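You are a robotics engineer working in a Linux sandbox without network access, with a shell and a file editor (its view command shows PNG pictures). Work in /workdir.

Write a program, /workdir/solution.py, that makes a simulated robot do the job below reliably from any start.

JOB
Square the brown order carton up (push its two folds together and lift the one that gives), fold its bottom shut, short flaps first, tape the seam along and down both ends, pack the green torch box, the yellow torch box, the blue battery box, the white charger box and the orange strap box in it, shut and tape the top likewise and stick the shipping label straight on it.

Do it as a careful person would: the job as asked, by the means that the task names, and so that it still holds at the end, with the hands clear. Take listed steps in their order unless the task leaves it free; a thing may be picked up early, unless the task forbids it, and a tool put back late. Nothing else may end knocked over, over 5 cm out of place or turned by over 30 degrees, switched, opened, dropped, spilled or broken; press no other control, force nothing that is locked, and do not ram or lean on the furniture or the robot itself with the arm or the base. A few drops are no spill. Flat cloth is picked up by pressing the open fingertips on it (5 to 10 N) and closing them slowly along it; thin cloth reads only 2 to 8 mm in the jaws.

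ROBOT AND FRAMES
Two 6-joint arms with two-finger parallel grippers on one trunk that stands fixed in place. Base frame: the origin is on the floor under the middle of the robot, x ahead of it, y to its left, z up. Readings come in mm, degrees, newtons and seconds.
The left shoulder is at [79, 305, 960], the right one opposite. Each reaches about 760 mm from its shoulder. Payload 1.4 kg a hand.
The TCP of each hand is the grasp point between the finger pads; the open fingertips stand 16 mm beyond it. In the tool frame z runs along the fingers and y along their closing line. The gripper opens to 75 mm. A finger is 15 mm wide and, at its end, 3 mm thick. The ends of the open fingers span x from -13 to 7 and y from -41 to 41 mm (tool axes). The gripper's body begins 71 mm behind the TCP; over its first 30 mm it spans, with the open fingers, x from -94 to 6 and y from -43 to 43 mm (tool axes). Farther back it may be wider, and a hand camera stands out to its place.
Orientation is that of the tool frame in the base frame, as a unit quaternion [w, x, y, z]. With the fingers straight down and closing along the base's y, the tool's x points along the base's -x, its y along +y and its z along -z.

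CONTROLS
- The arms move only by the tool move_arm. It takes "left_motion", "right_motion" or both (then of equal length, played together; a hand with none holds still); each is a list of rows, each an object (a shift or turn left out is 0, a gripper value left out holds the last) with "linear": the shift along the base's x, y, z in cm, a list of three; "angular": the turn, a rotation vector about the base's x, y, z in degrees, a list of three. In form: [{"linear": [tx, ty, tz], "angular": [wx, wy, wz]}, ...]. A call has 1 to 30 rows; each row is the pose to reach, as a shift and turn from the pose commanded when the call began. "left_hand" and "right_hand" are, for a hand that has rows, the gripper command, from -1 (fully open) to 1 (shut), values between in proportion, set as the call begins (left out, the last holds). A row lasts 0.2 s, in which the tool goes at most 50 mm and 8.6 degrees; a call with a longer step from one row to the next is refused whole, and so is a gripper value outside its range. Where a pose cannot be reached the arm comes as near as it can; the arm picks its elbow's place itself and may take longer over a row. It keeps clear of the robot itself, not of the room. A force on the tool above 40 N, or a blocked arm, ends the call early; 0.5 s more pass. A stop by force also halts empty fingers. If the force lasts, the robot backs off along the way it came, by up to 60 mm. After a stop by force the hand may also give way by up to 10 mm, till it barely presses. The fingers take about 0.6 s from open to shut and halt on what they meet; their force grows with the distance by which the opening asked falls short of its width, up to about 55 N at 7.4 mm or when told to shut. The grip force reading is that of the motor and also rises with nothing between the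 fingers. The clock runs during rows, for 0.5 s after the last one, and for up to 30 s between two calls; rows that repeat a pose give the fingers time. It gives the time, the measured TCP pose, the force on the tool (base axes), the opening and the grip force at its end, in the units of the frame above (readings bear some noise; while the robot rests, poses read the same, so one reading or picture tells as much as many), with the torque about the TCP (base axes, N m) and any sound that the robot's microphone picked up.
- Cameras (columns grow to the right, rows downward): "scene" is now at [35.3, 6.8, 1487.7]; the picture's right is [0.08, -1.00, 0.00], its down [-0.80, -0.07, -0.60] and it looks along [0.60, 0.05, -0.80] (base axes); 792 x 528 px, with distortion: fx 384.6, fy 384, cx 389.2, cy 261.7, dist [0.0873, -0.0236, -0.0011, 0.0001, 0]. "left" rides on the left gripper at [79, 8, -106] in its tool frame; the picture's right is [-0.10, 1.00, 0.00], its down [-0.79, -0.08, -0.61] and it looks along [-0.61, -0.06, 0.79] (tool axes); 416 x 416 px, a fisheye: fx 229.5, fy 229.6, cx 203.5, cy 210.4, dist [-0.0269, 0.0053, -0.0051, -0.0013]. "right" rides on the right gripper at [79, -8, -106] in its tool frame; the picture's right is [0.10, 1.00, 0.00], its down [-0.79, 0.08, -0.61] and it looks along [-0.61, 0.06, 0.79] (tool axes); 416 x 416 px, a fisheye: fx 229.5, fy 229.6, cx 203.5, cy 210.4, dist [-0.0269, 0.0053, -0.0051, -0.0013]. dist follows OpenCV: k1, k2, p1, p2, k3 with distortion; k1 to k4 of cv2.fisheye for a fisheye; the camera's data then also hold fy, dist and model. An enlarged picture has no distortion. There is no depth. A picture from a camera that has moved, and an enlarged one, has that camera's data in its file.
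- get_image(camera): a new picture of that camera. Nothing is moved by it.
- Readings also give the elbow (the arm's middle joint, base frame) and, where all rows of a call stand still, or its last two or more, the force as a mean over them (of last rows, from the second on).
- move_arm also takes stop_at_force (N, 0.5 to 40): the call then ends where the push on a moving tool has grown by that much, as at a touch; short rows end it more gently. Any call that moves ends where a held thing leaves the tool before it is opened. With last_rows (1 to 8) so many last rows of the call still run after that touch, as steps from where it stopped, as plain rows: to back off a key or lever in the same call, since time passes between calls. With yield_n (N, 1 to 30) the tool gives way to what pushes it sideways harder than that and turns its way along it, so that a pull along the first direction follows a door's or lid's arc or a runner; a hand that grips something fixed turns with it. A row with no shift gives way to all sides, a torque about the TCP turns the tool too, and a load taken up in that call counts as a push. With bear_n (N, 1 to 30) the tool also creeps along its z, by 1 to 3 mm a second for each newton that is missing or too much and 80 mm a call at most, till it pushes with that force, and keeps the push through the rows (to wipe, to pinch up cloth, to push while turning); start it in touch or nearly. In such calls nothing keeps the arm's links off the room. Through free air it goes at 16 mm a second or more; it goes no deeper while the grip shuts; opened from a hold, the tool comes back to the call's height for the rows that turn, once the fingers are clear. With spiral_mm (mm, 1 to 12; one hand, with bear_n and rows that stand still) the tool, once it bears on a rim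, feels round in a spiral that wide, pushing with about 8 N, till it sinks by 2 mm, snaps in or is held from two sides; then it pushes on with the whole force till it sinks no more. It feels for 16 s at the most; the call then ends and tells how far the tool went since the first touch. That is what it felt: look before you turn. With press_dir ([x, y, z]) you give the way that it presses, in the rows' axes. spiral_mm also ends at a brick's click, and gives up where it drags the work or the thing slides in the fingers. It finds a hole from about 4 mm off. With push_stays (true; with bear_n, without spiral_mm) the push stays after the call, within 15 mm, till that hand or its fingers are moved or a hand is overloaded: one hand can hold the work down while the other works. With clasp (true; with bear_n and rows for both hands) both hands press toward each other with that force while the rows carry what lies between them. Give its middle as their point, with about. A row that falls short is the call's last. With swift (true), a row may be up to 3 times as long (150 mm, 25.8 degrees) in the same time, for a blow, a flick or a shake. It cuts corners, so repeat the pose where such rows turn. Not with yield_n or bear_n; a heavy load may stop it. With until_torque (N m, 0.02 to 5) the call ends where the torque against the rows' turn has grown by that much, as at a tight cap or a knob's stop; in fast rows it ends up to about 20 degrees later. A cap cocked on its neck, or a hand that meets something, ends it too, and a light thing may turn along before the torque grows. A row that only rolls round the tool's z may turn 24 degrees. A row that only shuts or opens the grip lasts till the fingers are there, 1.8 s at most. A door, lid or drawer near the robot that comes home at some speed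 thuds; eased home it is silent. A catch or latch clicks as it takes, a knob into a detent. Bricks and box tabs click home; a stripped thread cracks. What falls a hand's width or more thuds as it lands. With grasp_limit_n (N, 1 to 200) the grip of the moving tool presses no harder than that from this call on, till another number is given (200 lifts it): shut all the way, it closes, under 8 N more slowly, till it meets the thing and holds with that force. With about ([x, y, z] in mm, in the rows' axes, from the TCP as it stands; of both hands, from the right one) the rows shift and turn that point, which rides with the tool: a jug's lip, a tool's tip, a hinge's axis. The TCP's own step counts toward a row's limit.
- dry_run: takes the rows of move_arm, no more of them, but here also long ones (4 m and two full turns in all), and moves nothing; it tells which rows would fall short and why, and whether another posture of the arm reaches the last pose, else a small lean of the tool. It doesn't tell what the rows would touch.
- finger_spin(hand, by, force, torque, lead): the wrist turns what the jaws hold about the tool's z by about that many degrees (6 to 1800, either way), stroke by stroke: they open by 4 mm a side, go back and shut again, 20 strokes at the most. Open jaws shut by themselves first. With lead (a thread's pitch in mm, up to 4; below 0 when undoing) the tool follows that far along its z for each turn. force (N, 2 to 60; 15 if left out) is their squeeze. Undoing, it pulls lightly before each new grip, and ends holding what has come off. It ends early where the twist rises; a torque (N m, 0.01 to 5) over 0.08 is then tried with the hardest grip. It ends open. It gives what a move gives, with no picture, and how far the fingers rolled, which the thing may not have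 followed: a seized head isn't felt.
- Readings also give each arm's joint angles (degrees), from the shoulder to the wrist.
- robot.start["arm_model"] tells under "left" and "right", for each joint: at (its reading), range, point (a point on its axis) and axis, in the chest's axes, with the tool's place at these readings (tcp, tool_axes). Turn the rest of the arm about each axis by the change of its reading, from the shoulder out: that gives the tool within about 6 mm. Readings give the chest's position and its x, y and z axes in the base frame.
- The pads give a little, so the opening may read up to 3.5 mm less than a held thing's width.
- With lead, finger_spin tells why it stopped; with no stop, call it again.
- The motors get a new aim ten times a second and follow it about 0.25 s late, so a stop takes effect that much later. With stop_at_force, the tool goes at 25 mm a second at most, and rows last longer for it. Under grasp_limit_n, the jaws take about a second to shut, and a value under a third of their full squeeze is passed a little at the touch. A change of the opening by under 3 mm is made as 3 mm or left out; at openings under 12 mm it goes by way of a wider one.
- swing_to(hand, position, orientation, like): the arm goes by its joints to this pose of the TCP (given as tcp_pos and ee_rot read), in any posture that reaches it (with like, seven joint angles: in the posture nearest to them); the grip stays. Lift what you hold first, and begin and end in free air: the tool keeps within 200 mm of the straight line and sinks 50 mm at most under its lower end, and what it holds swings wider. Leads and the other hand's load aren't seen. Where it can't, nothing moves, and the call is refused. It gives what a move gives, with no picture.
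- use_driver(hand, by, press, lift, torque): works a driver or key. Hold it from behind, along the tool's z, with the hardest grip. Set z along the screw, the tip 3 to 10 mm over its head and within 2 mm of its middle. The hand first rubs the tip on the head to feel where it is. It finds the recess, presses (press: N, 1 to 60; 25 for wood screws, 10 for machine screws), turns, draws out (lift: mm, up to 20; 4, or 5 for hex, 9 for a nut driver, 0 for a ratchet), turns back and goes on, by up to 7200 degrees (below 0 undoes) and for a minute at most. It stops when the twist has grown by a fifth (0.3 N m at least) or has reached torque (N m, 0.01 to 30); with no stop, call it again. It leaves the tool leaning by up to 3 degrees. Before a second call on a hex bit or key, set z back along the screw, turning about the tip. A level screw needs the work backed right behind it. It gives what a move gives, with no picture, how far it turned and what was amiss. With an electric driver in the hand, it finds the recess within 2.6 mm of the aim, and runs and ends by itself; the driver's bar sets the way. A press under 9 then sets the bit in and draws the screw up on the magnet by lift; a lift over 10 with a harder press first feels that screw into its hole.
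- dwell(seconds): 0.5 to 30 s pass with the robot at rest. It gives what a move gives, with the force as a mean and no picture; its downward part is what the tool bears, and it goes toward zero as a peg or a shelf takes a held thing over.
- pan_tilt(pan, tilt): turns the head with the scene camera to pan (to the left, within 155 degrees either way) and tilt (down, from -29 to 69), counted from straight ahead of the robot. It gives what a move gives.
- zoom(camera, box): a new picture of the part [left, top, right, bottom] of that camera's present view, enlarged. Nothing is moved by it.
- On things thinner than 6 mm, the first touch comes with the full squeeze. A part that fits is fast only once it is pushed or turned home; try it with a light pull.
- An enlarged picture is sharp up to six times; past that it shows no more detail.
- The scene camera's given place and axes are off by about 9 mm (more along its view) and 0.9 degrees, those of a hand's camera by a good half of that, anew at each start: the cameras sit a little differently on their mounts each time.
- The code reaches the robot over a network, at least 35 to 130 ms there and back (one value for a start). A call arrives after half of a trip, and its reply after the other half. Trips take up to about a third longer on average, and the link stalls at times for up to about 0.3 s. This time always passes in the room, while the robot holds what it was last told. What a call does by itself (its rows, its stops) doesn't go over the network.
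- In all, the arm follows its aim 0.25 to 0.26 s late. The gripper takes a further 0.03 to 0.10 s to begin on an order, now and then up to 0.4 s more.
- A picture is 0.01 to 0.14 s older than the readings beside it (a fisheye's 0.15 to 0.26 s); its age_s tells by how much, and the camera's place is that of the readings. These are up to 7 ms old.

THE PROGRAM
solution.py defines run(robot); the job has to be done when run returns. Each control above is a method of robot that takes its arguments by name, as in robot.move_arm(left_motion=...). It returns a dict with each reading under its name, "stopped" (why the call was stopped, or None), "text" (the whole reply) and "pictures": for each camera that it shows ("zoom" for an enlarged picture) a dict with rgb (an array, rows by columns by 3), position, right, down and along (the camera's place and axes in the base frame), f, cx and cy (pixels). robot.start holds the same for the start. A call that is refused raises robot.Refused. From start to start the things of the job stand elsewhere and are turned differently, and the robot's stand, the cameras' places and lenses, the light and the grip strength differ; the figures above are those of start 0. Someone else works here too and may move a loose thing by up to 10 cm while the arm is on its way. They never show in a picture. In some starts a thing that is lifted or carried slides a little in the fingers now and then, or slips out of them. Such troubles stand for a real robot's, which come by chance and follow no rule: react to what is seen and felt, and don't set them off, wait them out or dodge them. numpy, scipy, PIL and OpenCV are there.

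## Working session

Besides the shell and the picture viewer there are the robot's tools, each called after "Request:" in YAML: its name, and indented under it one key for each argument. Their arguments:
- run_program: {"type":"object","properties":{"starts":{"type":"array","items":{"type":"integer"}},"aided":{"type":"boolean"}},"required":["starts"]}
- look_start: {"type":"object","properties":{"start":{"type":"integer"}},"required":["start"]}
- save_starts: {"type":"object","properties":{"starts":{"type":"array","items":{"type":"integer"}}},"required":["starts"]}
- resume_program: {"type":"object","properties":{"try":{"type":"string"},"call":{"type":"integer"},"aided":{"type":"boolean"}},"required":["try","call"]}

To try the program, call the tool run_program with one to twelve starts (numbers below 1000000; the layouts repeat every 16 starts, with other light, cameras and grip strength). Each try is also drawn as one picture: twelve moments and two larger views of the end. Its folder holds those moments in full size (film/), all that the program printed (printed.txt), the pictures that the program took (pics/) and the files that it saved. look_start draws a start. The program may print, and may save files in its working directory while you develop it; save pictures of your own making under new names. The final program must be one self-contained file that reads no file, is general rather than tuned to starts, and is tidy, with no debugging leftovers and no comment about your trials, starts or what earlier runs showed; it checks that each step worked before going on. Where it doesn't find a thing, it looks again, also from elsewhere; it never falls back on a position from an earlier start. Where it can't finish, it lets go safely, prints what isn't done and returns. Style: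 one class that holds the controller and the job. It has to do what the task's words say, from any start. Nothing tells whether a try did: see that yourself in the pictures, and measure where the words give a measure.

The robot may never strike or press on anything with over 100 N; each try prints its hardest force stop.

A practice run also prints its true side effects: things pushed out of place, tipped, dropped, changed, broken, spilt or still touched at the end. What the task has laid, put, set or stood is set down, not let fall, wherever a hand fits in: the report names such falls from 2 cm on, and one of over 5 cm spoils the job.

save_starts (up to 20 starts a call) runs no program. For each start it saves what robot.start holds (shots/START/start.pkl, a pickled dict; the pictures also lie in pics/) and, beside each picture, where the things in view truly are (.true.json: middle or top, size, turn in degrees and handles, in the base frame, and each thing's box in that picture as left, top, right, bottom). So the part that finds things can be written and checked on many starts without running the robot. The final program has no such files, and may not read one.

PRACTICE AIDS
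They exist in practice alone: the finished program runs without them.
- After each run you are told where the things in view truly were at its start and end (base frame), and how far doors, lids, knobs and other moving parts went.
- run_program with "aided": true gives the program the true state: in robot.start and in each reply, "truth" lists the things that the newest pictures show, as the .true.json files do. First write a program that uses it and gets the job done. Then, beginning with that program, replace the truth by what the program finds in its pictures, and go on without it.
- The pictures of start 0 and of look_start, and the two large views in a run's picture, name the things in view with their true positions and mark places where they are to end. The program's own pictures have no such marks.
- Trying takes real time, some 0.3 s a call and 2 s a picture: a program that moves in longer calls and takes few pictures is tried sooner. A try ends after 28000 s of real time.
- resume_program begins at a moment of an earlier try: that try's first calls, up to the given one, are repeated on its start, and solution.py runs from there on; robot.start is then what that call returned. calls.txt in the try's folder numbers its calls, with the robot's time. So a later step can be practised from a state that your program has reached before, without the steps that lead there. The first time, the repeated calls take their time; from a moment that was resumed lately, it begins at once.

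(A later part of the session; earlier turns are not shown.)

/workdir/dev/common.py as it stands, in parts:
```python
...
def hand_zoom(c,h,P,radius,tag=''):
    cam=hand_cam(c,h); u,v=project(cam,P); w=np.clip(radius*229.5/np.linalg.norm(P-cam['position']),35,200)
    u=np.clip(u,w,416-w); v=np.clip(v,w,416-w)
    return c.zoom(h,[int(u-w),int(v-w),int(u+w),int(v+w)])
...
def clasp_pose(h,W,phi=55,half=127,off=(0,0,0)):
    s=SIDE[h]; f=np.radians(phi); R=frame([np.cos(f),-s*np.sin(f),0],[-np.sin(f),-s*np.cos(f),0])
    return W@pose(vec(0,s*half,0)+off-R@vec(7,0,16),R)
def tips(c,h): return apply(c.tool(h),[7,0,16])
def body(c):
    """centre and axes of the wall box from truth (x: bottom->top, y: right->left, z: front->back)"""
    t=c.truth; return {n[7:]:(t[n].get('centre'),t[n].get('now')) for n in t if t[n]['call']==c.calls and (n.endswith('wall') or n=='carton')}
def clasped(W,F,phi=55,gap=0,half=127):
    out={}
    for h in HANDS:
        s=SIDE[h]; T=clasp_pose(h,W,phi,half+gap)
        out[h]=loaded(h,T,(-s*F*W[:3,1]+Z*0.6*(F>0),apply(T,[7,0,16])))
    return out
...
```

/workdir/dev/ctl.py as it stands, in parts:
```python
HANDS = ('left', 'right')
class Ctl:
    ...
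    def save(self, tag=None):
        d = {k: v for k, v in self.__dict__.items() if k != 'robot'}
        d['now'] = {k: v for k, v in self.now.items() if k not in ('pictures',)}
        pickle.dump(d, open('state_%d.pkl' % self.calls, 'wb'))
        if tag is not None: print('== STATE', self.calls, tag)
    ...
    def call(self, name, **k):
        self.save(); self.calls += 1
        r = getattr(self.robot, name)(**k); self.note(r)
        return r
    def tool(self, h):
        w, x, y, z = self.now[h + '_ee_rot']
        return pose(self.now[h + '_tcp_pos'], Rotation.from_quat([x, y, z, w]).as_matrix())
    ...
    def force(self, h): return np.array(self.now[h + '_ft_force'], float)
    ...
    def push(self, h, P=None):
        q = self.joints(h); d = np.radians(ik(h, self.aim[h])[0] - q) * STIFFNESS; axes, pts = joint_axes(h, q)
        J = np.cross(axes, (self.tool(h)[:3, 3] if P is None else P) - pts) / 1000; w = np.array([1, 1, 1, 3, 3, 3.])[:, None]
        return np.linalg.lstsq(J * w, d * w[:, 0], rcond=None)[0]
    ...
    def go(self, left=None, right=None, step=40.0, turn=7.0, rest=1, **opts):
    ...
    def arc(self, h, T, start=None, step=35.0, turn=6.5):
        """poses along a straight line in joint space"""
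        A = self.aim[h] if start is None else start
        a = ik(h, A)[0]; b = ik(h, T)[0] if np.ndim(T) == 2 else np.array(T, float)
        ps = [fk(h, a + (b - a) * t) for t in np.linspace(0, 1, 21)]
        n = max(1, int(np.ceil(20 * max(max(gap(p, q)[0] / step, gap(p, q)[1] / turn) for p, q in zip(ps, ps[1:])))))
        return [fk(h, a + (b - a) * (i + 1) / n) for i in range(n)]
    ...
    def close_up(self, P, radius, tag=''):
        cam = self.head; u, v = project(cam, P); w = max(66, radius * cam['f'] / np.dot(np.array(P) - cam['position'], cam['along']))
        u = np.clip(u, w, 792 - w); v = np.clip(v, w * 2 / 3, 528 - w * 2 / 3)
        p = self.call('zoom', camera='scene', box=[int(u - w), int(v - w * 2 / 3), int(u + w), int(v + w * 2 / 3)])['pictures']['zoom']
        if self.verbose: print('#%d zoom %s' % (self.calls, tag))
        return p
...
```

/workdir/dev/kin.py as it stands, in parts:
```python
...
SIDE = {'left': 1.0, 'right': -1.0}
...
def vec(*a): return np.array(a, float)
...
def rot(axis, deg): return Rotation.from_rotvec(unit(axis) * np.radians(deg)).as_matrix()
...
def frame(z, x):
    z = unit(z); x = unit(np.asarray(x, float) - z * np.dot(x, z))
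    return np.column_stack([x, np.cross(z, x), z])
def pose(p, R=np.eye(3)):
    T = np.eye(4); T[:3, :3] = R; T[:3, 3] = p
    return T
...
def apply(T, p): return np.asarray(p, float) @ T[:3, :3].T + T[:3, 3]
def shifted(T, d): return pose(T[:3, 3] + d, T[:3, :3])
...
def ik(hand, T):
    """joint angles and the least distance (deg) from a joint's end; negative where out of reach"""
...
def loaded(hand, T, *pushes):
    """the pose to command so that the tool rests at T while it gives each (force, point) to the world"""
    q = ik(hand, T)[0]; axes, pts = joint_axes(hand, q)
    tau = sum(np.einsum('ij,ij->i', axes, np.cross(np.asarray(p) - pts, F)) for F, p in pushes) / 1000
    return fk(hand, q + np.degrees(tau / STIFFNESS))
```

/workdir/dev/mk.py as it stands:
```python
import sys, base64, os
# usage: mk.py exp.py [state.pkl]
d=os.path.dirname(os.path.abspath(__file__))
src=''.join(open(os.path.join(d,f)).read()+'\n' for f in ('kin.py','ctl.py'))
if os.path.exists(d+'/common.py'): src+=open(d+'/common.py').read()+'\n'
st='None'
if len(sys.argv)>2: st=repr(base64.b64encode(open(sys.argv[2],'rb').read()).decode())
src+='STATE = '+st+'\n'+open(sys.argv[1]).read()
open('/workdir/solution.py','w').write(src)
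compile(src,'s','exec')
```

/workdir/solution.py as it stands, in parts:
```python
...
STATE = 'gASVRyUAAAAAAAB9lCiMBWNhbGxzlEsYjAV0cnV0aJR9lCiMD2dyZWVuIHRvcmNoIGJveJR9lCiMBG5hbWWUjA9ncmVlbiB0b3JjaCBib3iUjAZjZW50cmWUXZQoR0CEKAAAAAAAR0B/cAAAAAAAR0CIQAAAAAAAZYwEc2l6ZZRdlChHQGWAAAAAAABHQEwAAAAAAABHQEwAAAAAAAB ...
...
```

```bash
cd /workdir; cat > dev/e11.py <<'EOF'
def run(robot):
    c=Ctl(robot,STATE); c.verbose=False
    P=vec(401.5,4.5,850); ax=rot(Z,-4.7)@Y
    def see(t):
        c.close_up(P+vec(0,0,70),260); b=body(c); print('>>',t,b.get('left wall'),b.get('right wall'),tips(c,'left'),tips(c,'right'),c.force('left'),c.force('right'))
    def clasp(lin,ang,n,F=12):
        rows=[{'linear':(lin*(i+1)/n/10).tolist(),'angular':(ax*ang*(i+1)/n).tolist()} for i in range(n)]; rows.append(rows[-1])
        mid=(tips(c,'left')+tips(c,'right'))/2
        r=c.call('move_arm',left_motion=rows,right_motion=rows,bear_n=F,clasp=True,about=(mid-c.tool('right')[:3,3]).tolist())
        print([l for l in r['text'].split('\n') if not l.startswith(('clock','left_','right_','chest','head'))])
    clasp(vec(0,0,0),0,3); see('press')
    clasp(vec(0,0,90),0,10); see('up')
    for a in (4,10,30,40): clasp(vec(0,0,0),a,max(2,int(a/4))); see(a)
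EOF
python3 dev/mk.py dev/e11.py runs/029_start8/state_24.pkl
```

```text
(no output)
```

Request:
resume_program:
  try: "029_start8"
  call: 24
  aided: true

```text
start 8: the program ran to its end; ended at 73 s after 12 calls; force stops 0; side effects: od carton back is still touched; od carton left is still touched; picture: runs/034_start8/film.png
truly, at the start (base frame, mm): green torch box middle [645.0, 503.0, 776.0], turned -95.0 degrees; brown order carton inside top [377.0, 236.0, 833.0], turned -95.0 degrees; yellow torch box middle [555.0, 511.0, 776.0], turned -95.0 degrees; blue battery box middle [480.0, 570.0, 759.0], turned -95.0 degrees; white charger box middle [471.0, 467.0, 765.0], turned -95.0 degrees; orange strap box middle [405.0, 525.0, 760.0], turned -95.0 degrees; shipping label middle [470.0, -363.0, 823.0], turned -90.0 degrees; brown order carton back bottom flap middle [310.0, 61.0, 752.0], turned to 0.0 degrees (shut 90.0, open 0.0); brown order carton back wall middle [404.0, 53.0, 752.0], turned to 178.0 degrees (shut 90.0, open 0.0); brown order carton back top flap middle [497.0, 45.0, 752.0], turned to 0.0 degrees (shut 90.0, open 0.0); red tape gun middle [403.0, -208.0, 777.0], turned 0.0 degrees; brown order carton front bottom flap middle [326.0, 240.0, 742.0], turned to 0.0 degrees (shut 90.0, open 0.0); brown order carton left bottom flap middle [333.0, 275.0, 749.0], turned to 0.0 degrees (shut 90.0, open 0.0); brown order carton left wall middle [422.0, 267.0, 749.0], turned to 2.0 degrees (shut 90.0, open 0.0); brown order carton front top flap middle [513.0, 224.0, 742.0], turned to 0.0 degrees (shut 90.0, open 0.0); packing tools board middle [405.0, -293.0, 744.0], turned -90.0 degrees
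truly, at the end (base frame, mm): green torch box middle [645.0, 503.0, 776.0], turned -95.0 degrees; yellow torch box middle [555.0, 511.0, 776.0], turned -95.0 degrees; blue battery box middle [480.0, 570.0, 759.0], turned -95.0 degrees; white charger box middle [471.0, 467.0, 765.0], turned -95.0 degrees; orange strap box middle [405.0, 525.0, 760.0], turned -95.0 degrees; shipping label middle [470.0, -363.0, 823.0], turned -90.0 degrees; brown order carton left wall middle [392.0, 85.0, 1007.0], turned to 135.0 degrees (shut 90.0, open 0.0); brown order carton back wall middle [387.0, -6.0, 1011.0], turned to 45.0 degrees (shut 90.0, open 0.0); brown order carton left top flap middle [482.0, 80.0, 1007.0], turned to -0.0 degrees (shut 90.0, open 0.0); brown order carton left bottom flap middle [302.0, 90.0, 1007.0], turned to 0.0 degrees (shut 90.0, open 0.0); brown order carton right wall middle [382.0, -97.0, 833.0], turned to 135.0 degrees (shut 90.0, open 0.0); brown order carton back top flap middle [480.0, -11.0, 1011.0], turned to 0.1 degrees (shut 90.0, open 0.0); brown order carton back bottom flap middle [293.0, 0.0, 1011.0], turned to 0.1 degrees (shut 90.0, open 0.0); brown order carton right top flap middle [471.0, -102.0, 832.0], turned to 1.3 degrees (shut 90.0, open 0.0); brown order carton right bottom flap middle [292.0, -92.0, 832.0], turned to -0.2 degrees (shut 90.0, open 0.0); brown order carton front bottom flap middle [293.0, -1.0, 828.0], turned to 0.4 degrees (shut 90.0, open 0.0)
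truly, parts that move: brown order carton back bottom flap turns from 90 (shut) to 0 (open) degrees: 0 at the start, 0 to 0.1 on the way, 0.1 at the end; brown order carton back wall turns from 90 (shut) to 0 (open) degrees: 178 at the start, 45 to 178 on the way, 45 at the end; brown order carton back top flap turns from 90 (shut) to 0 (open) degrees: 0 at the start, 0 to 0.1 on the way, 0.1 at the end; brown order carton front bottom flap turns from 90 (shut) to 0 (open) degrees: 0 at the start, 0 to 0.4 on the way, 0.4 at the end; brown order carton left bottom flap turns from 90 (shut) to 0 (open) degrees: 0 at the start, 0 to 0 on the way, 0 at the end; brown order carton left wall turns from 90 (shut) to 0 (open) degrees: 2 at the start, 2 to 135 on the way, 135 at the end; brown order carton front top flap turns from 90 (shut) to 0 (open) degrees: 0 at the start, 0 to 0 on the way, 0 at the end; brown order carton right wall turns from 90 (shut) to 0 (open) degrees: 89.6 at the start, 89.6 to 135 on the way, 135 at the end
["left joints allow a turn about the tool's z of: [210.0, -30.0]", "right joints allow a turn about the tool's z of: [20.0, -190.0]"]
>> press ([418.0, 131.0, 834.0], 90.1) ([391.0, -121.0, 834.0], 90.1) [409.4 131.  852.8] [ 391.  -113.1  861.6] [-2.  12.1  1.2] [ -2.7 -13.5   5.8]
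["left joints allow a turn about the tool's z of: [210.0, -30.0]", "right joints allow a turn about the tool's z of: [20.0, -220.0]"]
>> up ([424.0, 117.0, 932.0], 118.8) ([387.0, -113.0, 833.0], 118.8) [416.2 119.4 950.5] [387.  -97.8 936.2] [1.6 9.4 2.4] [ 1.1 -9.8 -3.7]
["left joints allow a turn about the tool's z of: [210.0, -30.0]", "right joints allow a turn about the tool's z of: [10.0, -220.0]"]
>> 4 ([426.0, 115.0, 940.0], 122.4) ([387.0, -111.0, 833.0], 122.4) [418.1 118.2 958.6] [387.3 -91.6 944.9] [ 1.2 10.3  3.3] [-1.2 -8.9  0.3]
["left joints allow a turn about the tool's z of: [210.0, -30.0]", "right joints allow a turn about the tool's z of: [10.0, -230.0]"]
>> 10 ([424.0, 94.0, 982.0], 135.0) ([383.0, -106.0, 833.0], 135.0) [396.8  96.  947.8] [381.4 -79.2 947.7] [0.8 3.  1. ] [-1.  -3.5 -1. ]
["left joints allow a turn about the tool's z of: [220.0, -20.0]", "right joints allow a turn about the tool's z of: [0.0, -240.0]"]
>> 30 ([395.0, 91.0, 1003.0], 135.0) ([382.0, -95.0, 833.0], 135.0) [397.1  87.7 940.6] [388.2 -67.2 951.6] [ 0.2  6.  -0.8] [-1.2 -7.   2.4]
['right hand out of reach, approached as far as the arm can: row 3 (row 3: joint 6 at its end (1 is at the shoulder); short by 0.0 mm and 0.0 degrees)', "left joints allow a turn about the tool's z of: [220.0, -20.0]", "right joints allow a turn about the tool's z of: [0.0, -240.0]"]
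>> 40 ([392.0, 85.0, 1007.0], 135.0) ([382.0, -97.0, 833.0], 135.0) [396.   82.8 941.1] [388.3 -61.8 955.5] [-1.2  6.6 -0.1] [-1.4 -6.9  1.8]
```

```bash
cd /workdir; cat >> dev/common.py <<'EOF'
def pinch_pose(h,W,p,depth=30,half=125,e=0,yaw=0):
    f=np.radians(p); R=rot(Z,-SIDE[h]*yaw)@frame([np.cos(f),0,-np.sin(f)],[-np.sin(f),0,-np.cos(f)])
    return W@pose(vec(-138+depth,SIDE[h]*half,e),R)
EOF
cat > tmp/a.py <<'EOF'
exec(open('dev/kin.py').read()); HANDS=('left','right'); exec(open('dev/common.py').read())
for yc in (0,60):
  print('yc',yc,'lying: rows xc, cols p')
  for xc in (340,380,420,460,500,540):
    print(xc,[round(min(ik(h,pinch_pose(h,pose([xc,yc,834]),p))[1] for h in HANDS)) for p in (0,10,20,30,40,50)])
  print('standing +20')
  for xc in (260,300,340,380,420,460):
    print(xc,[round(min(ik(h,pinch_pose(h,pose([xc,yc,878+20],rot(Y,90)),p))[1] for h in HANDS)) for p in (-10,0,10,20,30,40,50)])
EOF
python3 tmp/a.py
```

```text
yc 0 lying: rows xc, cols p
340 [-54, 9, 11, 14, 18, 22]
380 [-51, 4, 8, 13, 19, 25]
420 [-45, -3, 10, 15, 22, 30]
460 [-38, -4, 14, 20, 28, 36]
500 [-30, -1, 20, 26, 34, 43]
540 [-22, 4, 27, 34, 42, 51]
standing +20
260 [13, 6, -1, -8, -16, -23, -30]
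300 [14, 5, -4, -13, -22, -31, -39]
340 [13, 2, -9, -20, -34, -49, -55]
380 [10, -2, -17, -36, -42, -48, -54]
420 [6, -12, -29, -35, -42, -53, -61]
460 [-4, -20, -35, -52, -67, -78, -87]
yc 60 lying: rows xc, cols p
340 [-90, -8, -5, 0, 5, 11]
380 [-84, -37, -7, 0, 7, 15]
420 [-71, -33, -2, 4, 12, 21]
460 [-56, -23, 4, 10, 19, 28]
500 [-43, -13, 11, 18, 26, 35]
540 [-31, -5, 19, 26, 34, 44]
standing +20
260 [12, 5, -3, -11, -19, -27, -35]
300 [11, 2, -7, -17, -28, -41, -53]
340 [9, -2, -14, -35, -41, -47, -52]
380 [5, -10, -28, -34, -44, -49, -55]
420 [-2, -21, -30, -43, -57, -68, -76]
460 [-13, -31, -50, -66, -80, -92, -101]
```

```bash
cd /workdir; cat > dev/e11.py <<'EOF'
def run(robot):
    c=Ctl(robot,STATE); c.verbose=False
    L=c.aim['left']
    for z in (-5,-10,-15,-20,-25,-30,-40,-50,-40,-30,-20,-10,0):
        c.go(left=shifted(L,vec(0,0,z)),step=5,rest=1); print(z,tips(c,'left'),c.push('left'),c.force('left'))
    c.close_up(vec(400,0,850),260); print(body(c))
    hand_zoom(c,'left',tips(c,'left'),60); c.close_up(tips(c,'left'),60)
EOF
python3 dev/mk.py dev/e11.py runs/029_start8/state_24.pkl
```

```text
(no output)
```

Request:
resume_program:
  try: "029_start8"
  call: 24
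  aided: true

```text
start 8: the program ran to its end; ended at 77 s after 16 calls; force stops 0; side effects: od carton right is still touched; od carton left is still touched; od gun is still touched; picture: runs/035_start8/film.png
truly, at the start (base frame, mm): green torch box middle [645.0, 503.0, 776.0], turned -95.0 degrees; brown order carton inside top [377.0, 236.0, 833.0], turned -95.0 degrees; yellow torch box middle [555.0, 511.0, 776.0], turned -95.0 degrees; blue battery box middle [480.0, 570.0, 759.0], turned -95.0 degrees; white charger box middle [471.0, 467.0, 765.0], turned -95.0 degrees; orange strap box middle [405.0, 525.0, 760.0], turned -95.0 degrees; shipping label middle [470.0, -363.0, 823.0], turned -90.0 degrees; brown order carton back bottom flap middle [310.0, 61.0, 752.0], turned to 0.0 degrees (shut 90.0, open 0.0); brown order carton back wall middle [404.0, 53.0, 752.0], turned to 178.0 degrees (shut 90.0, open 0.0); brown order carton back top flap middle [497.0, 45.0, 752.0], turned to 0.0 degrees (shut 90.0, open 0.0); red tape gun middle [403.0, -208.0, 777.0], turned 0.0 degrees; brown order carton front bottom flap middle [326.0, 240.0, 742.0], turned to 0.0 degrees (shut 90.0, open 0.0); brown order carton left bottom flap middle [333.0, 275.0, 749.0], turned to 0.0 degrees (shut 90.0, open 0.0); brown order carton left wall middle [422.0, 267.0, 749.0], turned to 2.0 degrees (shut 90.0, open 0.0); brown order carton front top flap middle [513.0, 224.0, 742.0], turned to 0.0 degrees (shut 90.0, open 0.0); packing tools board middle [405.0, -293.0, 744.0], turned -90.0 degrees
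truly, at the end (base frame, mm): green torch box middle [645.0, 503.0, 776.0], turned -95.0 degrees; yellow torch box middle [555.0, 511.0, 776.0], turned -95.0 degrees; orange strap box middle [405.0, 525.0, 760.0], turned -95.0 degrees; shipping label middle [470.0, -363.0, 823.0], turned -90.0 degrees; brown order carton left wall middle [411.0, 131.0, 865.0], turned to 97.3 degrees (shut 90.0, open 0.0); brown order carton right wall middle [390.0, -120.0, 834.0], turned to 97.3 degrees (shut 90.0, open 0.0); brown order carton left bottom flap middle [322.0, 139.0, 865.0], turned to -0.0 degrees (shut 90.0, open 0.0); brown order carton right top flap middle [480.0, -127.0, 833.0], turned to 0.0 degrees (shut 90.0, open 0.0); brown order carton right bottom flap middle [301.0, -112.0, 833.0], turned to -0.2 degrees (shut 90.0, open 0.0); brown order carton left top flap middle [501.0, 124.0, 865.0], turned to -0.0 degrees (shut 90.0, open 0.0); red tape gun middle [411.0, -194.0, 777.0], turned -3.0 degrees; brown order carton back wall middle [401.0, 6.0, 941.0], turned to 82.7 degrees (shut 90.0, open 0.0); brown order carton back bottom flap middle [307.0, 14.0, 941.0], turned to 0.0 degrees (shut 90.0, open 0.0); brown order carton back top flap middle [494.0, -2.0, 941.0], turned to 0.0 degrees (shut 90.0, open 0.0); brown order carton front bottom flap middle [307.0, 13.0, 757.0], turned to 0.1 degrees (shut 90.0, open 0.0); packing tools board middle [405.0, -293.0, 744.0], turned -90.0 degrees
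truly, parts that move: brown order carton back bottom flap turns from 90 (shut) to 0 (open) degrees: 0 at the start, 0 to 0 on the way, 0 at the end; brown order carton back wall turns from 90 (shut) to 0 (open) degrees: 178 at the start, 82.7 to 178 on the way, 82.7 at the end; brown order carton back top flap turns from 90 (shut) to 0 (open) degrees: 0 at the start, 0 to 0 on the way, 0 at the end; brown order carton front bottom flap turns from 90 (shut) to 0 (open) degrees: 0 at the start, 0 to 0.1 on the way, 0.1 at the end; brown order carton left bottom flap turns from 90 (shut) to 0 (open) degrees: 0 at the start, 0 to 0 on the way, -0 at the end; brown order carton left wall turns from 90 (shut) to 0 (open) degrees: 2 at the start, 2 to 97.3 on the way, 97.3 at the end; brown order carton front top flap turns from 90 (shut) to 0 (open) degrees: 0 at the start, 0 to 0 on the way, 0 at the end; brown order carton right wall turns from 90 (shut) to 0 (open) degrees: 89.6 at the start, 89.5 to 97.3 on the way, 97.3 at the end
-5 [404.9 130.9 852.8] [-0.1 -8.  -1. ] [-1.1  7.9  3. ]
-10 [404.4 131.  852.4] [ 0.2 -8.5 -2.5] [-1.4 11.9  4.9]
-15 [404.3 131.4 852.4] [ 0.4 -9.4 -4. ] [-1.   9.8  4. ]
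-20 [404.2 131.1 852.2] [ 0.7 -9.6 -5.4] [-1.1 11.4  6.5]
-25 [405.5 131.5 846.9] [ 0.3 -9.6 -5.4] [-0.5  8.3  4.6]
-30 [405.8 131.6 841.5] [ 0.3 -9.6 -5.3] [-0.1  7.6  5.5]
-40 [406.8 131.9 830.7] [-0.1 -9.7 -5. ] [-1.3  6.8  5.6]
-50 [407.8 132.1 821.5] [-0.1 -9.7 -5.3] [-0.2  7.7  5. ]
-40 [407.7 132.  821. ] [-0.4 -8.6 -2.1] [1.1 7.7 0.1]
-30 [405.9 132.2 822.7] [-0.3 -8.4  0.2] [ 1.7  6.8 -1.6]
-20 [406.3 132.1 831.8] [-0.4 -8.2  0.6] [ 1.6  6.4 -1.5]
-10 [406.6 131.8 841.9] [-0.6 -7.7  0.6] [ 0.9  6.2 -1.5]
0 [405.4 130.8 853.5] [-0.5 -7.5  0.3] [ 0.5  5.8 -0.8]
{'back wall': ([401.0, 6.0, 941.0], 82.7), 'left wall': ([411.0, 131.0, 865.0], 97.3), 'right wall': ([390.0, -120.0, 834.0], 97.3)}
#39 zoom left
```

```bash
cd /workdir; cat > dev/e12.py <<'EOF'
def run(robot):
    c=Ctl(robot,STATE); c.verbose=False
    def find():
        c.close_up(vec(400,0,850),330); w=c.truth['carton back wall']; ax=np.array(w['axis']); l=c.truth['carton left wall']
        yaw=np.degrees(np.arctan(ax[1]/ax[0])); P=np.array(l['centre'])-rot(Z,yaw)@vec(0,127,0); P[2]=838
        return P,yaw,l['now']
    def see(t):
        c.close_up(vec(400,0,900),300); b=body(c); k=b.get('back wall'); l=b.get('left wall'); r=b.get('right wall')
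        print('  ',t,l and (l[0][2],l[1]),r and r[0][2],k and k[0],'%.1f'%c.push('left')[1],end='')
        return l and abs(l[1]-90)<12 and l[0][2]>870
    for F,gl,gr in ((4,60,60),(5,60,0),(9,60,0),(5,25,25),(18,60,60)):
        P,yaw,a=find(); print('\n',c.calls,F,gl,gr,'at',P,round(yaw),a); W=lambda P,p,yaw=yaw: pose(P,rot(Z,yaw)@rot(Y,p))
        g=clasped(W(P+vec(0,0,30),30),0,gap=40)
        c.go(left=c.arc('left',g['left']),right=c.arc('right',g['right']),grip={'left':gl,'right':gr})
        c.go(**clasped(W(P,30),0,gap=5),step=15,rest=1)
        c.go(**clasped(W(P,30),F,half=124),step=8,rest=2)
        P=vec(410,0,838)
        c.go(**clasped(W(P+vec(0,0,60),30,0),F,half=124),step=15,rest=1); see('up')
        for p in (36,45):
            c.go(**clasped(W(P+vec(0,0,60),p,0),F,half=124),step=10,turn=3,rest=1); ok=see(p)
            if not ok: break
        c.go(**clasped(W(P+vec(0,0,60),30,0),F*ok,half=124),step=10,turn=3,rest=1)
        c.go(**clasped(W(P+vec(0,0,5),30,0),F*ok,half=124),step=10,turn=3,rest=1)
        c.go(**clasped(W(P+vec(0,0,20),30,0),0,gap=40),step=10,turn=3,rest=1)
EOF
python3 dev/mk.py dev/e12.py runs/027_start9/state_30.pkl
```

```text
(no output)
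```

Request:
resume_program:
  try: "027_start9"
  call: 30
  aided: true

```text
start 9: the program ran to its end; ended at 117 s after 55 calls; force stops 0; side effects: od gun is still touched; picture: runs/036_start9/film.png
truly, at the start (base frame, mm): brown order carton middle [399.0, 126.0, 742.0], turned -87.0 degrees; green torch box middle [551.0, 375.0, 776.0], turned -128.0 degrees; brown order carton inside top [357.0, 124.0, 833.0], turned -87.0 degrees; yellow torch box middle [480.0, 431.0, 776.0], turned -128.0 degrees; blue battery box middle [450.0, 521.0, 759.0], turned -128.0 degrees; white charger box middle [385.0, 440.0, 765.0], turned -128.0 degrees; orange strap box middle [363.0, 524.0, 760.0], turned -128.0 degrees; shipping label middle [488.0, -412.0, 823.0], turned -83.0 degrees; brown order carton back bottom flap middle [314.0, -58.0, 752.0], turned to 0.0 degrees (shut 90.0, open 0.0); brown order carton front bottom flap middle [305.0, 122.0, 742.0], turned to 0.0 degrees (shut 90.0, open 0.0); brown order carton back wall middle [407.0, -54.0, 752.0], turned to 178.0 degrees (shut 90.0, open 0.0); brown order carton left bottom flap middle [308.0, 157.0, 749.0], turned to 0.0 degrees (shut 90.0, open 0.0); order board middle [457.0, 449.0, 744.0], turned -128.0 degrees; brown order carton left wall middle [397.0, 161.0, 749.0], turned to 2.0 degrees (shut 90.0, open 0.0); brown order carton back top flap middle [501.0, -49.0, 752.0], turned to 0.0 degrees (shut 90.0, open 0.0); brown order carton left top flap middle [487.0, 165.0, 749.0], turned to 0.0 degrees (shut 90.0, open 0.0)
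truly, at the end (base frame, mm): brown order carton middle [417.0, -12.0, 742.0], turned -99.0 degrees; green torch box middle [551.0, 375.0, 776.0], turned -128.0 degrees; yellow torch box middle [480.0, 431.0, 776.0], turned -128.0 degrees; blue battery box middle [450.0, 521.0, 759.0], turned -128.0 degrees; white charger box middle [385.0, 440.0, 765.0], turned -128.0 degrees; orange strap box middle [363.0, 524.0, 760.0], turned -128.0 degrees; shipping label middle [489.0, -412.0, 823.0], turned -83.0 degrees; brown order carton right wall middle [397.0, -134.0, 834.0], turned to 92.1 degrees (shut 90.0, open 0.0); brown order carton left wall middle [437.0, 116.0, 834.0], turned to 92.1 degrees (shut 90.0, open 0.0); brown order carton left bottom flap middle [349.0, 131.0, 834.0], turned to -0.0 degrees (shut 90.0, open 0.0); brown order carton right top flap middle [486.0, -147.0, 833.0], turned to 1.5 degrees (shut 90.0, open 0.0); brown order carton right bottom flap middle [309.0, -120.0, 833.0], turned to -0.1 degrees (shut 90.0, open 0.0); red tape gun middle [463.0, -240.0, 777.0], turned 16.0 degrees; brown order carton left top flap middle [526.0, 102.0, 834.0], turned to -0.0 degrees (shut 90.0, open 0.0); brown order carton back wall middle [418.0, -5.0, 925.0], turned to 87.9 degrees (shut 90.0, open 0.0); brown order carton back bottom flap middle [325.0, 9.0, 925.0], turned to 0.2 degrees (shut 90.0, open 0.0)
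truly, parts that move: brown order carton back bottom flap turns from 90 (shut) to 0 (open) degrees: 0 at the start, -0.1 to 0.2 on the way, 0.2 at the end; brown order carton front bottom flap turns from 90 (shut) to 0 (open) degrees: 0 at the start, 0 to 0 on the way, 0 at the end; brown order carton back wall turns from 90 (shut) to 0 (open) degrees: 178 at the start, 63.5 to 178 on the way, 87.9 at the end; brown order carton left bottom flap turns from 90 (shut) to 0 (open) degrees: 0 at the start, -0.1 to 0 on the way, -0 at the end; brown order carton left wall turns from 90 (shut) to 0 (open) degrees: 2 at the start, 2 to 116.5 on the way, 92.1 at the end; brown order carton back top flap turns from 90 (shut) to 0 (open) degrees: 0 at the start, 0 to 0.4 on the way, 0.4 at the end; brown order carton left top flap turns from 90 (shut) to 0 (open) degrees: 0 at the start, 0 to 0 on the way, -0 at the end; brown order carton right wall turns from 90 (shut) to 0 (open) degrees: 91.6 at the start, 62.8 to 116.5 on the way, 92.1 at the end

 31 4 60 60 at [406.4   2.5 838. ] 5 91.6
   up (887.0, 99.7) 866.0 [403.0, 5.0, 968.0] -3.5   36 (849.0, 97.1) 834.0 [388.0, 2.0, 933.0] -4.3
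 42 5 60 0 at [387.2  -1.9 838. ] -2 94.3
   up (889.0, 90.6) 891.0 [414.0, 0.0, 982.0] -5.2   36 (834.0, 91.6) 834.0 [413.0, 0.0, 925.0] -5.4
 53 9 60 0 at [413.1  -2.6 838. ] 5 91.4
   up (886.0, 93.4) 883.0 [413.0, 2.0, 976.0] -8.1   36 (833.0, 62.8) 931.0 [405.0, -6.0, 974.0] -2.2
 64 5 25 25 at [407.6  -5.4 838. ] 6 89.6
   up (885.0, 92.0) 880.0 [415.0, -2.0, 974.0] -4.5   36 (834.0, 89.6) 834.0 [393.0, -3.0, 925.0] -4.7
 75 18 60 60 at [393.  -2. 838.] 0 89.5
   up (898.0, 102.2) 865.0 [405.0, 4.0, 973.0] -15.9   36 (911.0, 116.5) 833.0 [407.0, 8.0, 963.0] -12.6
```

```bash
cd /workdir; python3 - <<'EOF'
s=open('dev/e12.py').read()
a=s.index("    for F,gl,gr")
s=s[:a].replace("P[2]=838","P[2]=848")+'''    F=8
    for p0,p1,gl,gr in ((45,51,60,60),(30,22,60,60),(75,81,60,60),(45,51,0,0),(100,106,60,60)):
        P,yaw,a=find(); print('\\n',c.calls,p0,p1,gl,gr,'at',P,round(yaw),a); W=lambda P,p,yaw=yaw: pose(P,rot(Z,yaw)@rot(Y,p))
        g=clasped(W(P+vec(0,0,30),p0),0,gap=40)
        c.go(**g,grip={'left':gl,'right':gr})
        c.go(**clasped(W(P,p0),0,gap=5),step=15,rest=1)
        c.go(**clasped(W(P,p0),F,half=124),step=8,rest=2)
        P=vec(410,0,848)
        c.go(**clasped(W(P+vec(0,0,60),p0,0),F,half=124),step=15,rest=1); see('up')
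        c.go(**clasped(W(P+vec(0,0,60),p1,0),F,half=124),step=10,turn=3,rest=1); ok=see(p1)
        c.go(**clasped(W(P+vec(0,0,60),p0,0),F*ok,half=124),step=10,turn=3,rest=1)
        c.go(**clasped(W(P+vec(0,0,5),p0,0),F*ok,half=124),step=10,turn=3,rest=1)
        c.go(**clasped(W(P+vec(0,0,20),p0,0),0,gap=40),step=10,turn=3,rest=1)
'''
open('dev/e12.py','w').write(s)
EOF
python3 dev/mk.py dev/e12.py runs/028_start9/state_31.pkl
```

```text
(no output)
```

Request:
resume_program:
  try: "028_start9"
  call: 31
  aided: true

```text
start 9: the program ran to its end; ended at 122 s after 55 calls; force stops 0; side effects: none; picture: runs/037_start9/film.png
truly, at the start (base frame, mm): brown order carton middle [399.0, 126.0, 742.0], turned -87.0 degrees; green torch box middle [551.0, 375.0, 776.0], turned -128.0 degrees; brown order carton inside top [357.0, 124.0, 833.0], turned -87.0 degrees; yellow torch box middle [480.0, 431.0, 776.0], turned -128.0 degrees; blue battery box middle [450.0, 521.0, 759.0], turned -128.0 degrees; white charger box middle [385.0, 440.0, 765.0], turned -128.0 degrees; orange strap box middle [363.0, 524.0, 760.0], turned -128.0 degrees; shipping label middle [488.0, -412.0, 823.0], turned -83.0 degrees; brown order carton back bottom flap middle [314.0, -58.0, 752.0], turned to 0.0 degrees (shut 90.0, open 0.0); brown order carton front bottom flap middle [305.0, 122.0, 742.0], turned to 0.0 degrees (shut 90.0, open 0.0); brown order carton back wall middle [407.0, -54.0, 752.0], turned to 178.0 degrees (shut 90.0, open 0.0); brown order carton left bottom flap middle [308.0, 157.0, 749.0], turned to 0.0 degrees (shut 90.0, open 0.0); order board middle [457.0, 449.0, 744.0], turned -128.0 degrees; brown order carton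 left wall middle [397.0, 161.0, 749.0], turned to 2.0 degrees (shut 90.0, open 0.0); brown order carton back top flap middle [501.0, -49.0, 752.0], turned to 0.0 degrees (shut 90.0, open 0.0); brown order carton left top flap middle [487.0, 165.0, 749.0], turned to 0.0 degrees (shut 90.0, open 0.0)
truly, at the end (base frame, mm): brown order carton middle [403.0, -6.0, 742.0], turned -90.0 degrees; green torch box middle [551.0, 375.0, 776.0], turned -128.0 degrees; yellow torch box middle [480.0, 431.0, 776.0], turned -128.0 degrees; blue battery box middle [450.0, 521.0, 759.0], turned -128.0 degrees; white charger box middle [385.0, 440.0, 765.0], turned -128.0 degrees; orange strap box middle [363.0, 524.0, 760.0], turned -128.0 degrees; shipping label middle [489.0, -412.0, 823.0], turned -83.0 degrees; brown order carton left wall middle [403.0, 123.0, 834.0], turned to 91.6 degrees (shut 90.0, open 0.0); brown order carton right wall middle [403.0, -130.0, 834.0], turned to 91.6 degrees (shut 90.0, open 0.0); brown order carton right top flap middle [493.0, -130.0, 834.0], turned to -0.1 degrees (shut 90.0, open 0.0); brown order carton left top flap middle [493.0, 123.0, 834.0], turned to -0.0 degrees (shut 90.0, open 0.0); brown order carton left bottom flap middle [313.0, 124.0, 834.0], turned to -0.0 degrees (shut 90.0, open 0.0); red tape gun middle [442.0, -223.0, 777.0], turned -5.0 degrees; brown order carton right bottom flap middle [313.0, -130.0, 834.0], turned to -0.1 degrees (shut 90.0, open 0.0); brown order carton back wall middle [403.0, -1.0, 925.0], turned to 88.4 degrees (shut 90.0, open 0.0); brown order carton back top flap middle [497.0, -1.0, 925.0], turned to -0.0 degrees (shut 90.0, open 0.0)
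truly, parts that move: brown order carton back bottom flap turns from 90 (shut) to 0 (open) degrees: 0 at the start, -0.1 to 0 on the way, -0 at the end; brown order carton front bottom flap turns from 90 (shut) to 0 (open) degrees: 0 at the start, 0 to 0 on the way, 0 at the end; brown order carton back wall turns from 90 (shut) to 0 (open) degrees: 178 at the start, 82.6 to 178 on the way, 88.4 at the end; brown order carton left bottom flap turns from 90 (shut) to 0 (open) degrees: 0 at the start, -0.1 to 0 on the way, -0 at the end; brown order carton left wall turns from 90 (shut) to 0 (open) degrees: 2 at the start, 2 to 97.4 on the way, 91.6 at the end; brown order carton back top flap turns from 90 (shut) to 0 (open) degrees: 0 at the start, 0 to 0 on the way, -0 at the end; brown order carton left top flap turns from 90 (shut) to 0 (open) degrees: 0 at the start, 0 to 0 on the way, -0 at the end; brown order carton right wall turns from 90 (shut) to 0 (open) degrees: 91.6 at the start, 88.8 to 97.4 on the way, 91.6 at the end

 32 45 51 60 60 at [405.1   2.4 848. ] 5 91.6
   up (834.0, 89.1) 834.0 [406.0, -2.0, 925.0] -7.8   51 (834.0, 89.0) 834.0 [406.0, -2.0, 925.0] -7.9
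 43 30 22 60 60 at [406.3  -0.8 848. ] 3 88.8
   up (889.0, 96.4) 874.0 [407.0, 2.0, 973.0] -7.0   22 (895.0, 97.2) 876.0 [398.0, 2.0, 976.0] -7.8
 54 75 81 60 60 at [401.9  -2.9 848. ] -2 91.4
   up (834.0, 91.0) 834.0 [404.0, -2.0, 925.0] -7.8   81 (834.0, 91.2) 834.0 [403.0, -2.0, 925.0] -8.7
 65 45 51 0 0 at [403.7  -3.  848. ] -1 91.7
   up (834.0, 90.9) 834.0 [403.0, -2.0, 925.0] -7.1   51 (834.0, 91.0) 834.0 [403.0, -2.0, 925.0] -7.1
 76 100 106 60 60 at [403.7  -3.  848. ] -1 91.5
   up (834.0, 91.1) 834.0 [403.0, -2.0, 925.0] -7.9   106 (834.0, 91.3) 834.0 [403.0, -2.0, 925.0] -8.3
```

```bash
cd /workdir; cat > dev/e13.py <<'EOF'
def run(robot):
    c=Ctl(robot,STATE); c.verbose=False
    C=pose([405.1,2.4,848],rot(Z,5)); RC=C[:3,:3]
    Rr=clasp_pose('right',C@pose([0,0,0],rot(Y,25)),55,127)
    c.go(right=[shifted(Rr,RC@vec(0,-10,0)),Rr],step=15,grip={'right':60})
    def lp(phi,p,roll,F,gap,dz):
        f=np.radians(phi); R=RC@rot(Y,p)@frame([np.cos(f),-np.sin(f),0],[-np.sin(f),-np.cos(f),0])@rot(Z,roll)
        tip=apply(C,[0,127+gap,dz]); T=pose(tip-R@vec(3,0,16),R)
        return loaded('left',T,(-F*RC[:,1],tip))
    for phi,p,roll in ((55,25,0),(55,45,0),(55,45,-25),(55,20,30),(75,45,0),(75,80,0),(66,80,0),(20,90,0),(20,90,60),(20,90,90)):
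        T=lp(phi,p,roll,0,35,10)
        if ik('left',T)[1]<0: print('skip',phi,p,roll,ik('left',T)[0]); continue
        c.go(left=c.arc('left',T),grip={'left':0})
        c.go(left=lp(phi,p,roll,7,-6,10),right=loaded('right',Rr,(7*RC[:,1],apply(Rr,[7,0,16]))),step=10,rest=1)
        c.go(left=lp(phi,p,roll,7,-6,-15),step=8,rest=1)
        R=c.tool('left')[:3,:3]; print((phi,p,roll),'xyz down',np.round(-R[2]*100),'P',c.push('left',tips(c,'left')),c.force('left'),tips(c,'left'))
        c.go(left=lp(phi,p,roll,0,35,-15),right=Rr,step=15,rest=0)
    c.close_up(vec(400,0,850),260); print(body(c))
EOF
python3 dev/mk.py dev/e13.py runs/028_start9/state_31.pkl
```

```text
(no output)
```

Request:
resume_program:
  try: "028_start9"
  call: 31
  aided: true

```text
start 9: the program ran to its end; ended at 125 s after 42 calls; force stops 0; side effects: od carton right is still touched; od gun is still touched; picture: runs/038_start9/film.png
truly, at the start (base frame, mm): brown order carton middle [399.0, 126.0, 742.0], turned -87.0 degrees; green torch box middle [551.0, 375.0, 776.0], turned -128.0 degrees; brown order carton inside top [357.0, 124.0, 833.0], turned -87.0 degrees; yellow torch box middle [480.0, 431.0, 776.0], turned -128.0 degrees; blue battery box middle [450.0, 521.0, 759.0], turned -128.0 degrees; white charger box middle [385.0, 440.0, 765.0], turned -128.0 degrees; orange strap box middle [363.0, 524.0, 760.0], turned -128.0 degrees; shipping label middle [488.0, -412.0, 823.0], turned -83.0 degrees; brown order carton back bottom flap middle [314.0, -58.0, 752.0], turned to 0.0 degrees (shut 90.0, open 0.0); brown order carton front bottom flap middle [305.0, 122.0, 742.0], turned to 0.0 degrees (shut 90.0, open 0.0); brown order carton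 back wall middle [407.0, -54.0, 752.0], turned to 178.0 degrees (shut 90.0, open 0.0); brown order carton left bottom flap middle [308.0, 157.0, 749.0], turned to 0.0 degrees (shut 90.0, open 0.0); order board middle [457.0, 449.0, 744.0], turned -128.0 degrees; brown order carton left wall middle [397.0, 161.0, 749.0], turned to 2.0 degrees (shut 90.0, open 0.0); brown order carton back top flap middle [501.0, -49.0, 752.0], turned to 0.0 degrees (shut 90.0, open 0.0); brown order carton left top flap middle [487.0, 165.0, 749.0], turned to 0.0 degrees (shut 90.0, open 0.0)
truly, at the end (base frame, mm): brown order carton middle [415.0, 2.0, 742.0], turned -87.0 degrees; green torch box middle [551.0, 375.0, 776.0], turned -128.0 degrees; yellow torch box middle [481.0, 432.0, 776.0], turned -128.0 degrees; blue battery box middle [450.0, 521.0, 759.0], turned -128.0 degrees; white charger box middle [385.0, 440.0, 765.0], turned -128.0 degrees; orange strap box middle [363.0, 524.0, 760.0], turned -128.0 degrees; shipping label middle [488.0, -412.0, 823.0], turned -83.0 degrees; brown order carton left wall middle [407.0, 130.0, 834.0], turned to 91.0 degrees (shut 90.0, open 0.0); brown order carton right wall middle [422.0, -123.0, 834.0], turned to 91.0 degrees (shut 90.0, open 0.0); brown order carton left bottom flap middle [318.0, 125.0, 834.0], turned to -0.0 degrees (shut 90.0, open 0.0); brown order carton right bottom flap middle [332.0, -128.0, 834.0], turned to -0.0 degrees (shut 90.0, open 0.0); brown order carton right top flap middle [512.0, -118.0, 834.0], turned to -0.1 degrees (shut 90.0, open 0.0); brown order carton left top flap middle [497.0, 135.0, 834.0], turned to -0.0 degrees (shut 90.0, open 0.0); red tape gun middle [424.0, -243.0, 777.0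], turned 2.0 degrees; brown order carton back wall middle [415.0, 5.0, 925.0], turned to 89.0 degrees (shut 90.0, open 0.0); brown order carton back bottom flap middle [321.0, 0.0, 925.0], turned to -0.0 degrees (shut 90.0, open 0.0)
truly, parts that move: brown order carton back bottom flap turns from 90 (shut) to 0 (open) degrees: 0 at the start, -0.1 to 0 on the way, -0 at the end; brown order carton front bottom flap turns from 90 (shut) to 0 (open) degrees: 0 at the start, 0 to 0 on the way, 0 at the end; brown order carton back wall turns from 90 (shut) to 0 (open) degrees: 178 at the start, 87.5 to 178 on the way, 89 at the end; brown order carton left bottom flap turns from 90 (shut) to 0 (open) degrees: 0 at the start, -0.1 to 0 on the way, -0 at the end; brown order carton left wall turns from 90 (shut) to 0 (open) degrees: 2 at the start, 2 to 92.5 on the way, 91 at the end; brown order carton back top flap turns from 90 (shut) to 0 (open) degrees: 0 at the start, 0 to 0 on the way, -0 at the end; brown order carton left top flap turns from 90 (shut) to 0 (open) degrees: 0 at the start, 0 to 0 on the way, -0 at the end; brown order carton right wall turns from 90 (shut) to 0 (open) degrees: 91.6 at the start, 89.7 to 92.5 on the way, 91 at the end
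   margin left 0.5359656484804418
(55, 25, 0) xyz down [-37.  90.  21.] P [ 1.7 -9.7 -3.7] [ 0.7 10.3  8.8] [395.  121.8 848.7]
(55, 45, 0) xyz down [-58.  70.  42.] P [ 1.4 -9.9 -0.5] [-1.2  8.7  0.1] [394.6 124.8 834. ]
   margin left -4.326581167950607
   ! ['left hand out of reach, approached as far as the arm can: row 5 (row 5: joint 6 at its end (1 is at the shoulder); short by 11.0 mm and 1.0 degrees)']
   STOPPED None
#42  l p [379.4 144.9 866.2] e [0. 0. 0.] F [-0.3  0.7 -0.1] P [ 0.  0. -0.] w 0.0 q [  0  29 152 -48  36 117]
#42  r p [ 420.  -137.5  866.8] e [0. 0. 0.] F [ 0.9 -2.4  3.9] P [-0.1 -0.1 -0.1] w 59.5 q [ -1  40 139 -66  28  83]
   margin left -4.326581167950607
   ! ['left hand out of reach, approached as far as the arm can: row 2 (row 2: joint 6 at its end (1 is at the shoulder); short by 9.0 mm and 1.0 degrees)']
   STOPPED None
#43  l p [380.9 144.1 860.3] e [0. 0. 0.] F [ 0.4  2.8 -2.4] P [ 0.  -0.1 -0. ] w 0.0 q [  0  31 152 -50  36 118]
(55, 45, -25) xyz down [-82.  40.  40.] P [ 0.  -0.1 -0. ] [ 0.4  2.8 -2.4] [386.4 127.5 859.7]
   margin left -1.1786915841879875
(55, 20, 30) xyz down [22. 96. 18.] P [  2.  -11.4  -4. ] [-1.8 14.3 12.3] [400.3 125.4 847.2]
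   margin left -0.24315132596132116
(75, 45, 0) xyz down [-65.  75.  12.] P [ -0.3 -11.5  -8.3] [-1.1 11.2  7.6] [394.8 128.8 861.3]
(75, 80, 0) xyz down [-96.  21.  18.] P [ -0.5 -11.3  -4.3] [-2.7  9.7  5.2] [399.  129.7 859.1]
(66, 80, 0) xyz down [-89.  17.  41.] P [  0.7 -11.1   0.1] [-2.5 10.9  1.7] [399.1 128.  833.9]
(20, 90, 0) xyz down [-32.  -1.  95.] P [ 0.8 -9.  -0.5] [-1.   9.8  1.3] [395.2 126.2 831.6]
(20, 90, 60) xyz down [-17.  28.  95.] P [  1.1 -11.5  -6. ] [-0.7 12.1  4.9] [392.  129.4 842.6]
(20, 90, 90) xyz down [-0. 33. 94.] P [  1.2 -11.7  -9.9] [-1.2 13.3  8. ] [390.7 130.1 851.9]
{'': ([415.0, 2.0, 742.0], None), 'back wall': ([415.0, 5.0, 925.0], 89.0), 'left wall': ([407.0, 130.0, 834.0], 91.0), 'right wall': ([422.0, -123.0, 834.0], 91.0)}
```

```bash
cd /workdir; cat >> dev/common.py <<'EOF'
def face_pose(h,W,phi=25,half=128,w=75):
    s=SIDE[h]; f=np.radians(phi); R=frame([np.cos(f),-s*np.sin(f),0],[0,0,-1])
    tip=vec(0,s*half,0); side=np.sign(R[:,1]@vec(0,-s,0))
    return W@pose(tip-R@vec(1,side*(w/2+3),16),R), apply(W,tip)
def faced(W,F,phi=25,gap=0,half=127,w=75):
    out={}
    for h in HANDS:
        T,tip=face_pose(h,W,phi,half+gap,w)
        out[h]=loaded(h,T,(-SIDE[h]*F*W[:3,1]+Z*0.6*(F>0),tip))
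    return out
EOF
cat > tmp/a.py <<'EOF'
exec(open('dev/kin.py').read()); HANDS=('left','right'); exec(open('dev/common.py').read())
ps=(10,20,30,40,100,110,120,130,140)
for phi,w in ((22,75),(38,0)):
 for yc in (0,50):
  for z in (795,834,880,915):
    print('phi',phi,'yc',yc,'z',z,end=': ')
    for xc in (340,380,420,460,500):
        ok=[p for p in range(-10,160,5) if min(ik(h,face_pose(h,pose([xc,yc,z],rot(Y,p)),phi,w=w)[0])[1] for h in HANDS)>3]
        print(xc,(ok[0],ok[-1]) if ok else None,end=' ')
    print()
EOF
python3 tmp/a.py
```

```text
phi 22 yc 0 z 795: 340 (35, 130) 380 (30, 125) 420 (25, 115) 460 (20, 110) 500 (15, 100) 
phi 22 yc 0 z 834: 340 (30, 130) 380 (20, 120) 420 (20, 115) 460 (15, 105) 500 (10, 95) 
phi 22 yc 0 z 880: 340 (25, 120) 380 (15, 115) 420 (10, 110) 460 (10, 100) 500 (5, 95) 
phi 22 yc 0 z 915: 340 (20, 115) 380 (10, 110) 420 (5, 105) 460 (5, 95) 500 (0, 90) 
phi 22 yc 50 z 795: 340 (35, 130) 380 (30, 125) 420 (25, 115) 460 (20, 105) 500 (15, 95) 
phi 22 yc 50 z 834: 340 (35, 125) 380 (20, 120) 420 (20, 110) 460 (15, 105) 500 (10, 95) 
phi 22 yc 50 z 880: 340 (30, 120) 380 (20, 115) 420 (10, 105) 460 (10, 100) 500 (5, 95) 
phi 22 yc 50 z 915: 340 (25, 115) 380 (15, 110) 420 (5, 100) 460 (5, 95) 500 (5, 90) 
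phi 38 yc 0 z 795: 340 (35, 135) 380 (30, 130) 420 (25, 120) 460 (20, 110) 500 (15, 100) 
phi 38 yc 0 z 834: 340 (30, 135) 380 (25, 125) 420 (20, 115) 460 (15, 110) 500 (10, 100) 
phi 38 yc 0 z 880: 340 (25, 125) 380 (15, 120) 420 (10, 110) 460 (10, 105) 500 (5, 95) 
phi 38 yc 0 z 915: 340 (20, 120) 380 (10, 115) 420 (5, 110) 460 (5, 100) 500 (0, 95) 
phi 38 yc 50 z 795: 340 (35, 135) 380 (30, 125) 420 (25, 115) 460 (20, 110) 500 (15, 100) 
phi 38 yc 50 z 834: 340 (35, 130) 380 (20, 120) 420 (20, 115) 460 (15, 105) 500 (10, 100) 
phi 38 yc 50 z 880: 340 (30, 125) 380 (15, 115) 420 (10, 110) 460 (10, 100) 500 (5, 95) 
phi 38 yc 50 z 915: 340 (20, 115) 380 (10, 110) 420 (5, 105) 460 (5, 95) 500 (0, 90) 
```

```bash
cd /workdir; cat > dev/e14.py <<'EOF'
def run(robot):
    c=Ctl(robot,STATE); c.verbose=False
    P=vec(405.1,2.4,834); W=lambda P,p,yaw=5: pose(P,rot(Z,yaw)@rot(Y,p)); F=6; p0=25
    def see(t):
        c.close_up(vec(400,0,900),300); b=body(c); k=c.truth['carton left wall']; ax=k['axis']
        print('>>',c.calls,t,b.get('left wall'),b.get('right wall'),'pitch %.0f yaw %.0f'%(np.degrees(np.arctan2(ax[2],np.hypot(ax[0],ax[1]))),np.degrees(np.arctan2(-ax[1],-ax[0]))),c.push('left'),c.push('right'))
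    g=faced(W(P+vec(0,0,40),p0+20),0,gap=30)
    c.go(left=c.arc('left',g['left']),right=c.arc('right',g['right']),grip={'left':75,'right':75})
    c.go(**faced(W(P,p0),0,gap=8),step=15,rest=1)
    c.go(**faced(W(P,p0),F),step=8,rest=2); see('clasp')
    P=vec(385,0,834+85)
    c.go(**faced(W(P,p0,0),F),step=15,rest=1); see('up')
    for p in (15,45,70,88): c.go(**faced(W(P,p0+p,0),F),step=10,turn=5,rest=1); see(p)
    c.go(**faced(W(vec(385,0,880),p0+90,0),F),step=8,turn=5,rest=2); see('down')
    c.go(**faced(W(vec(385,0,880),p0+90,0),0,gap=20),step=8,turn=5,rest=2); see('free')
    c.save()
EOF
python3 dev/mk.py dev/e14.py runs/027_start9/state_30.pkl
```

```text
(no output)
```

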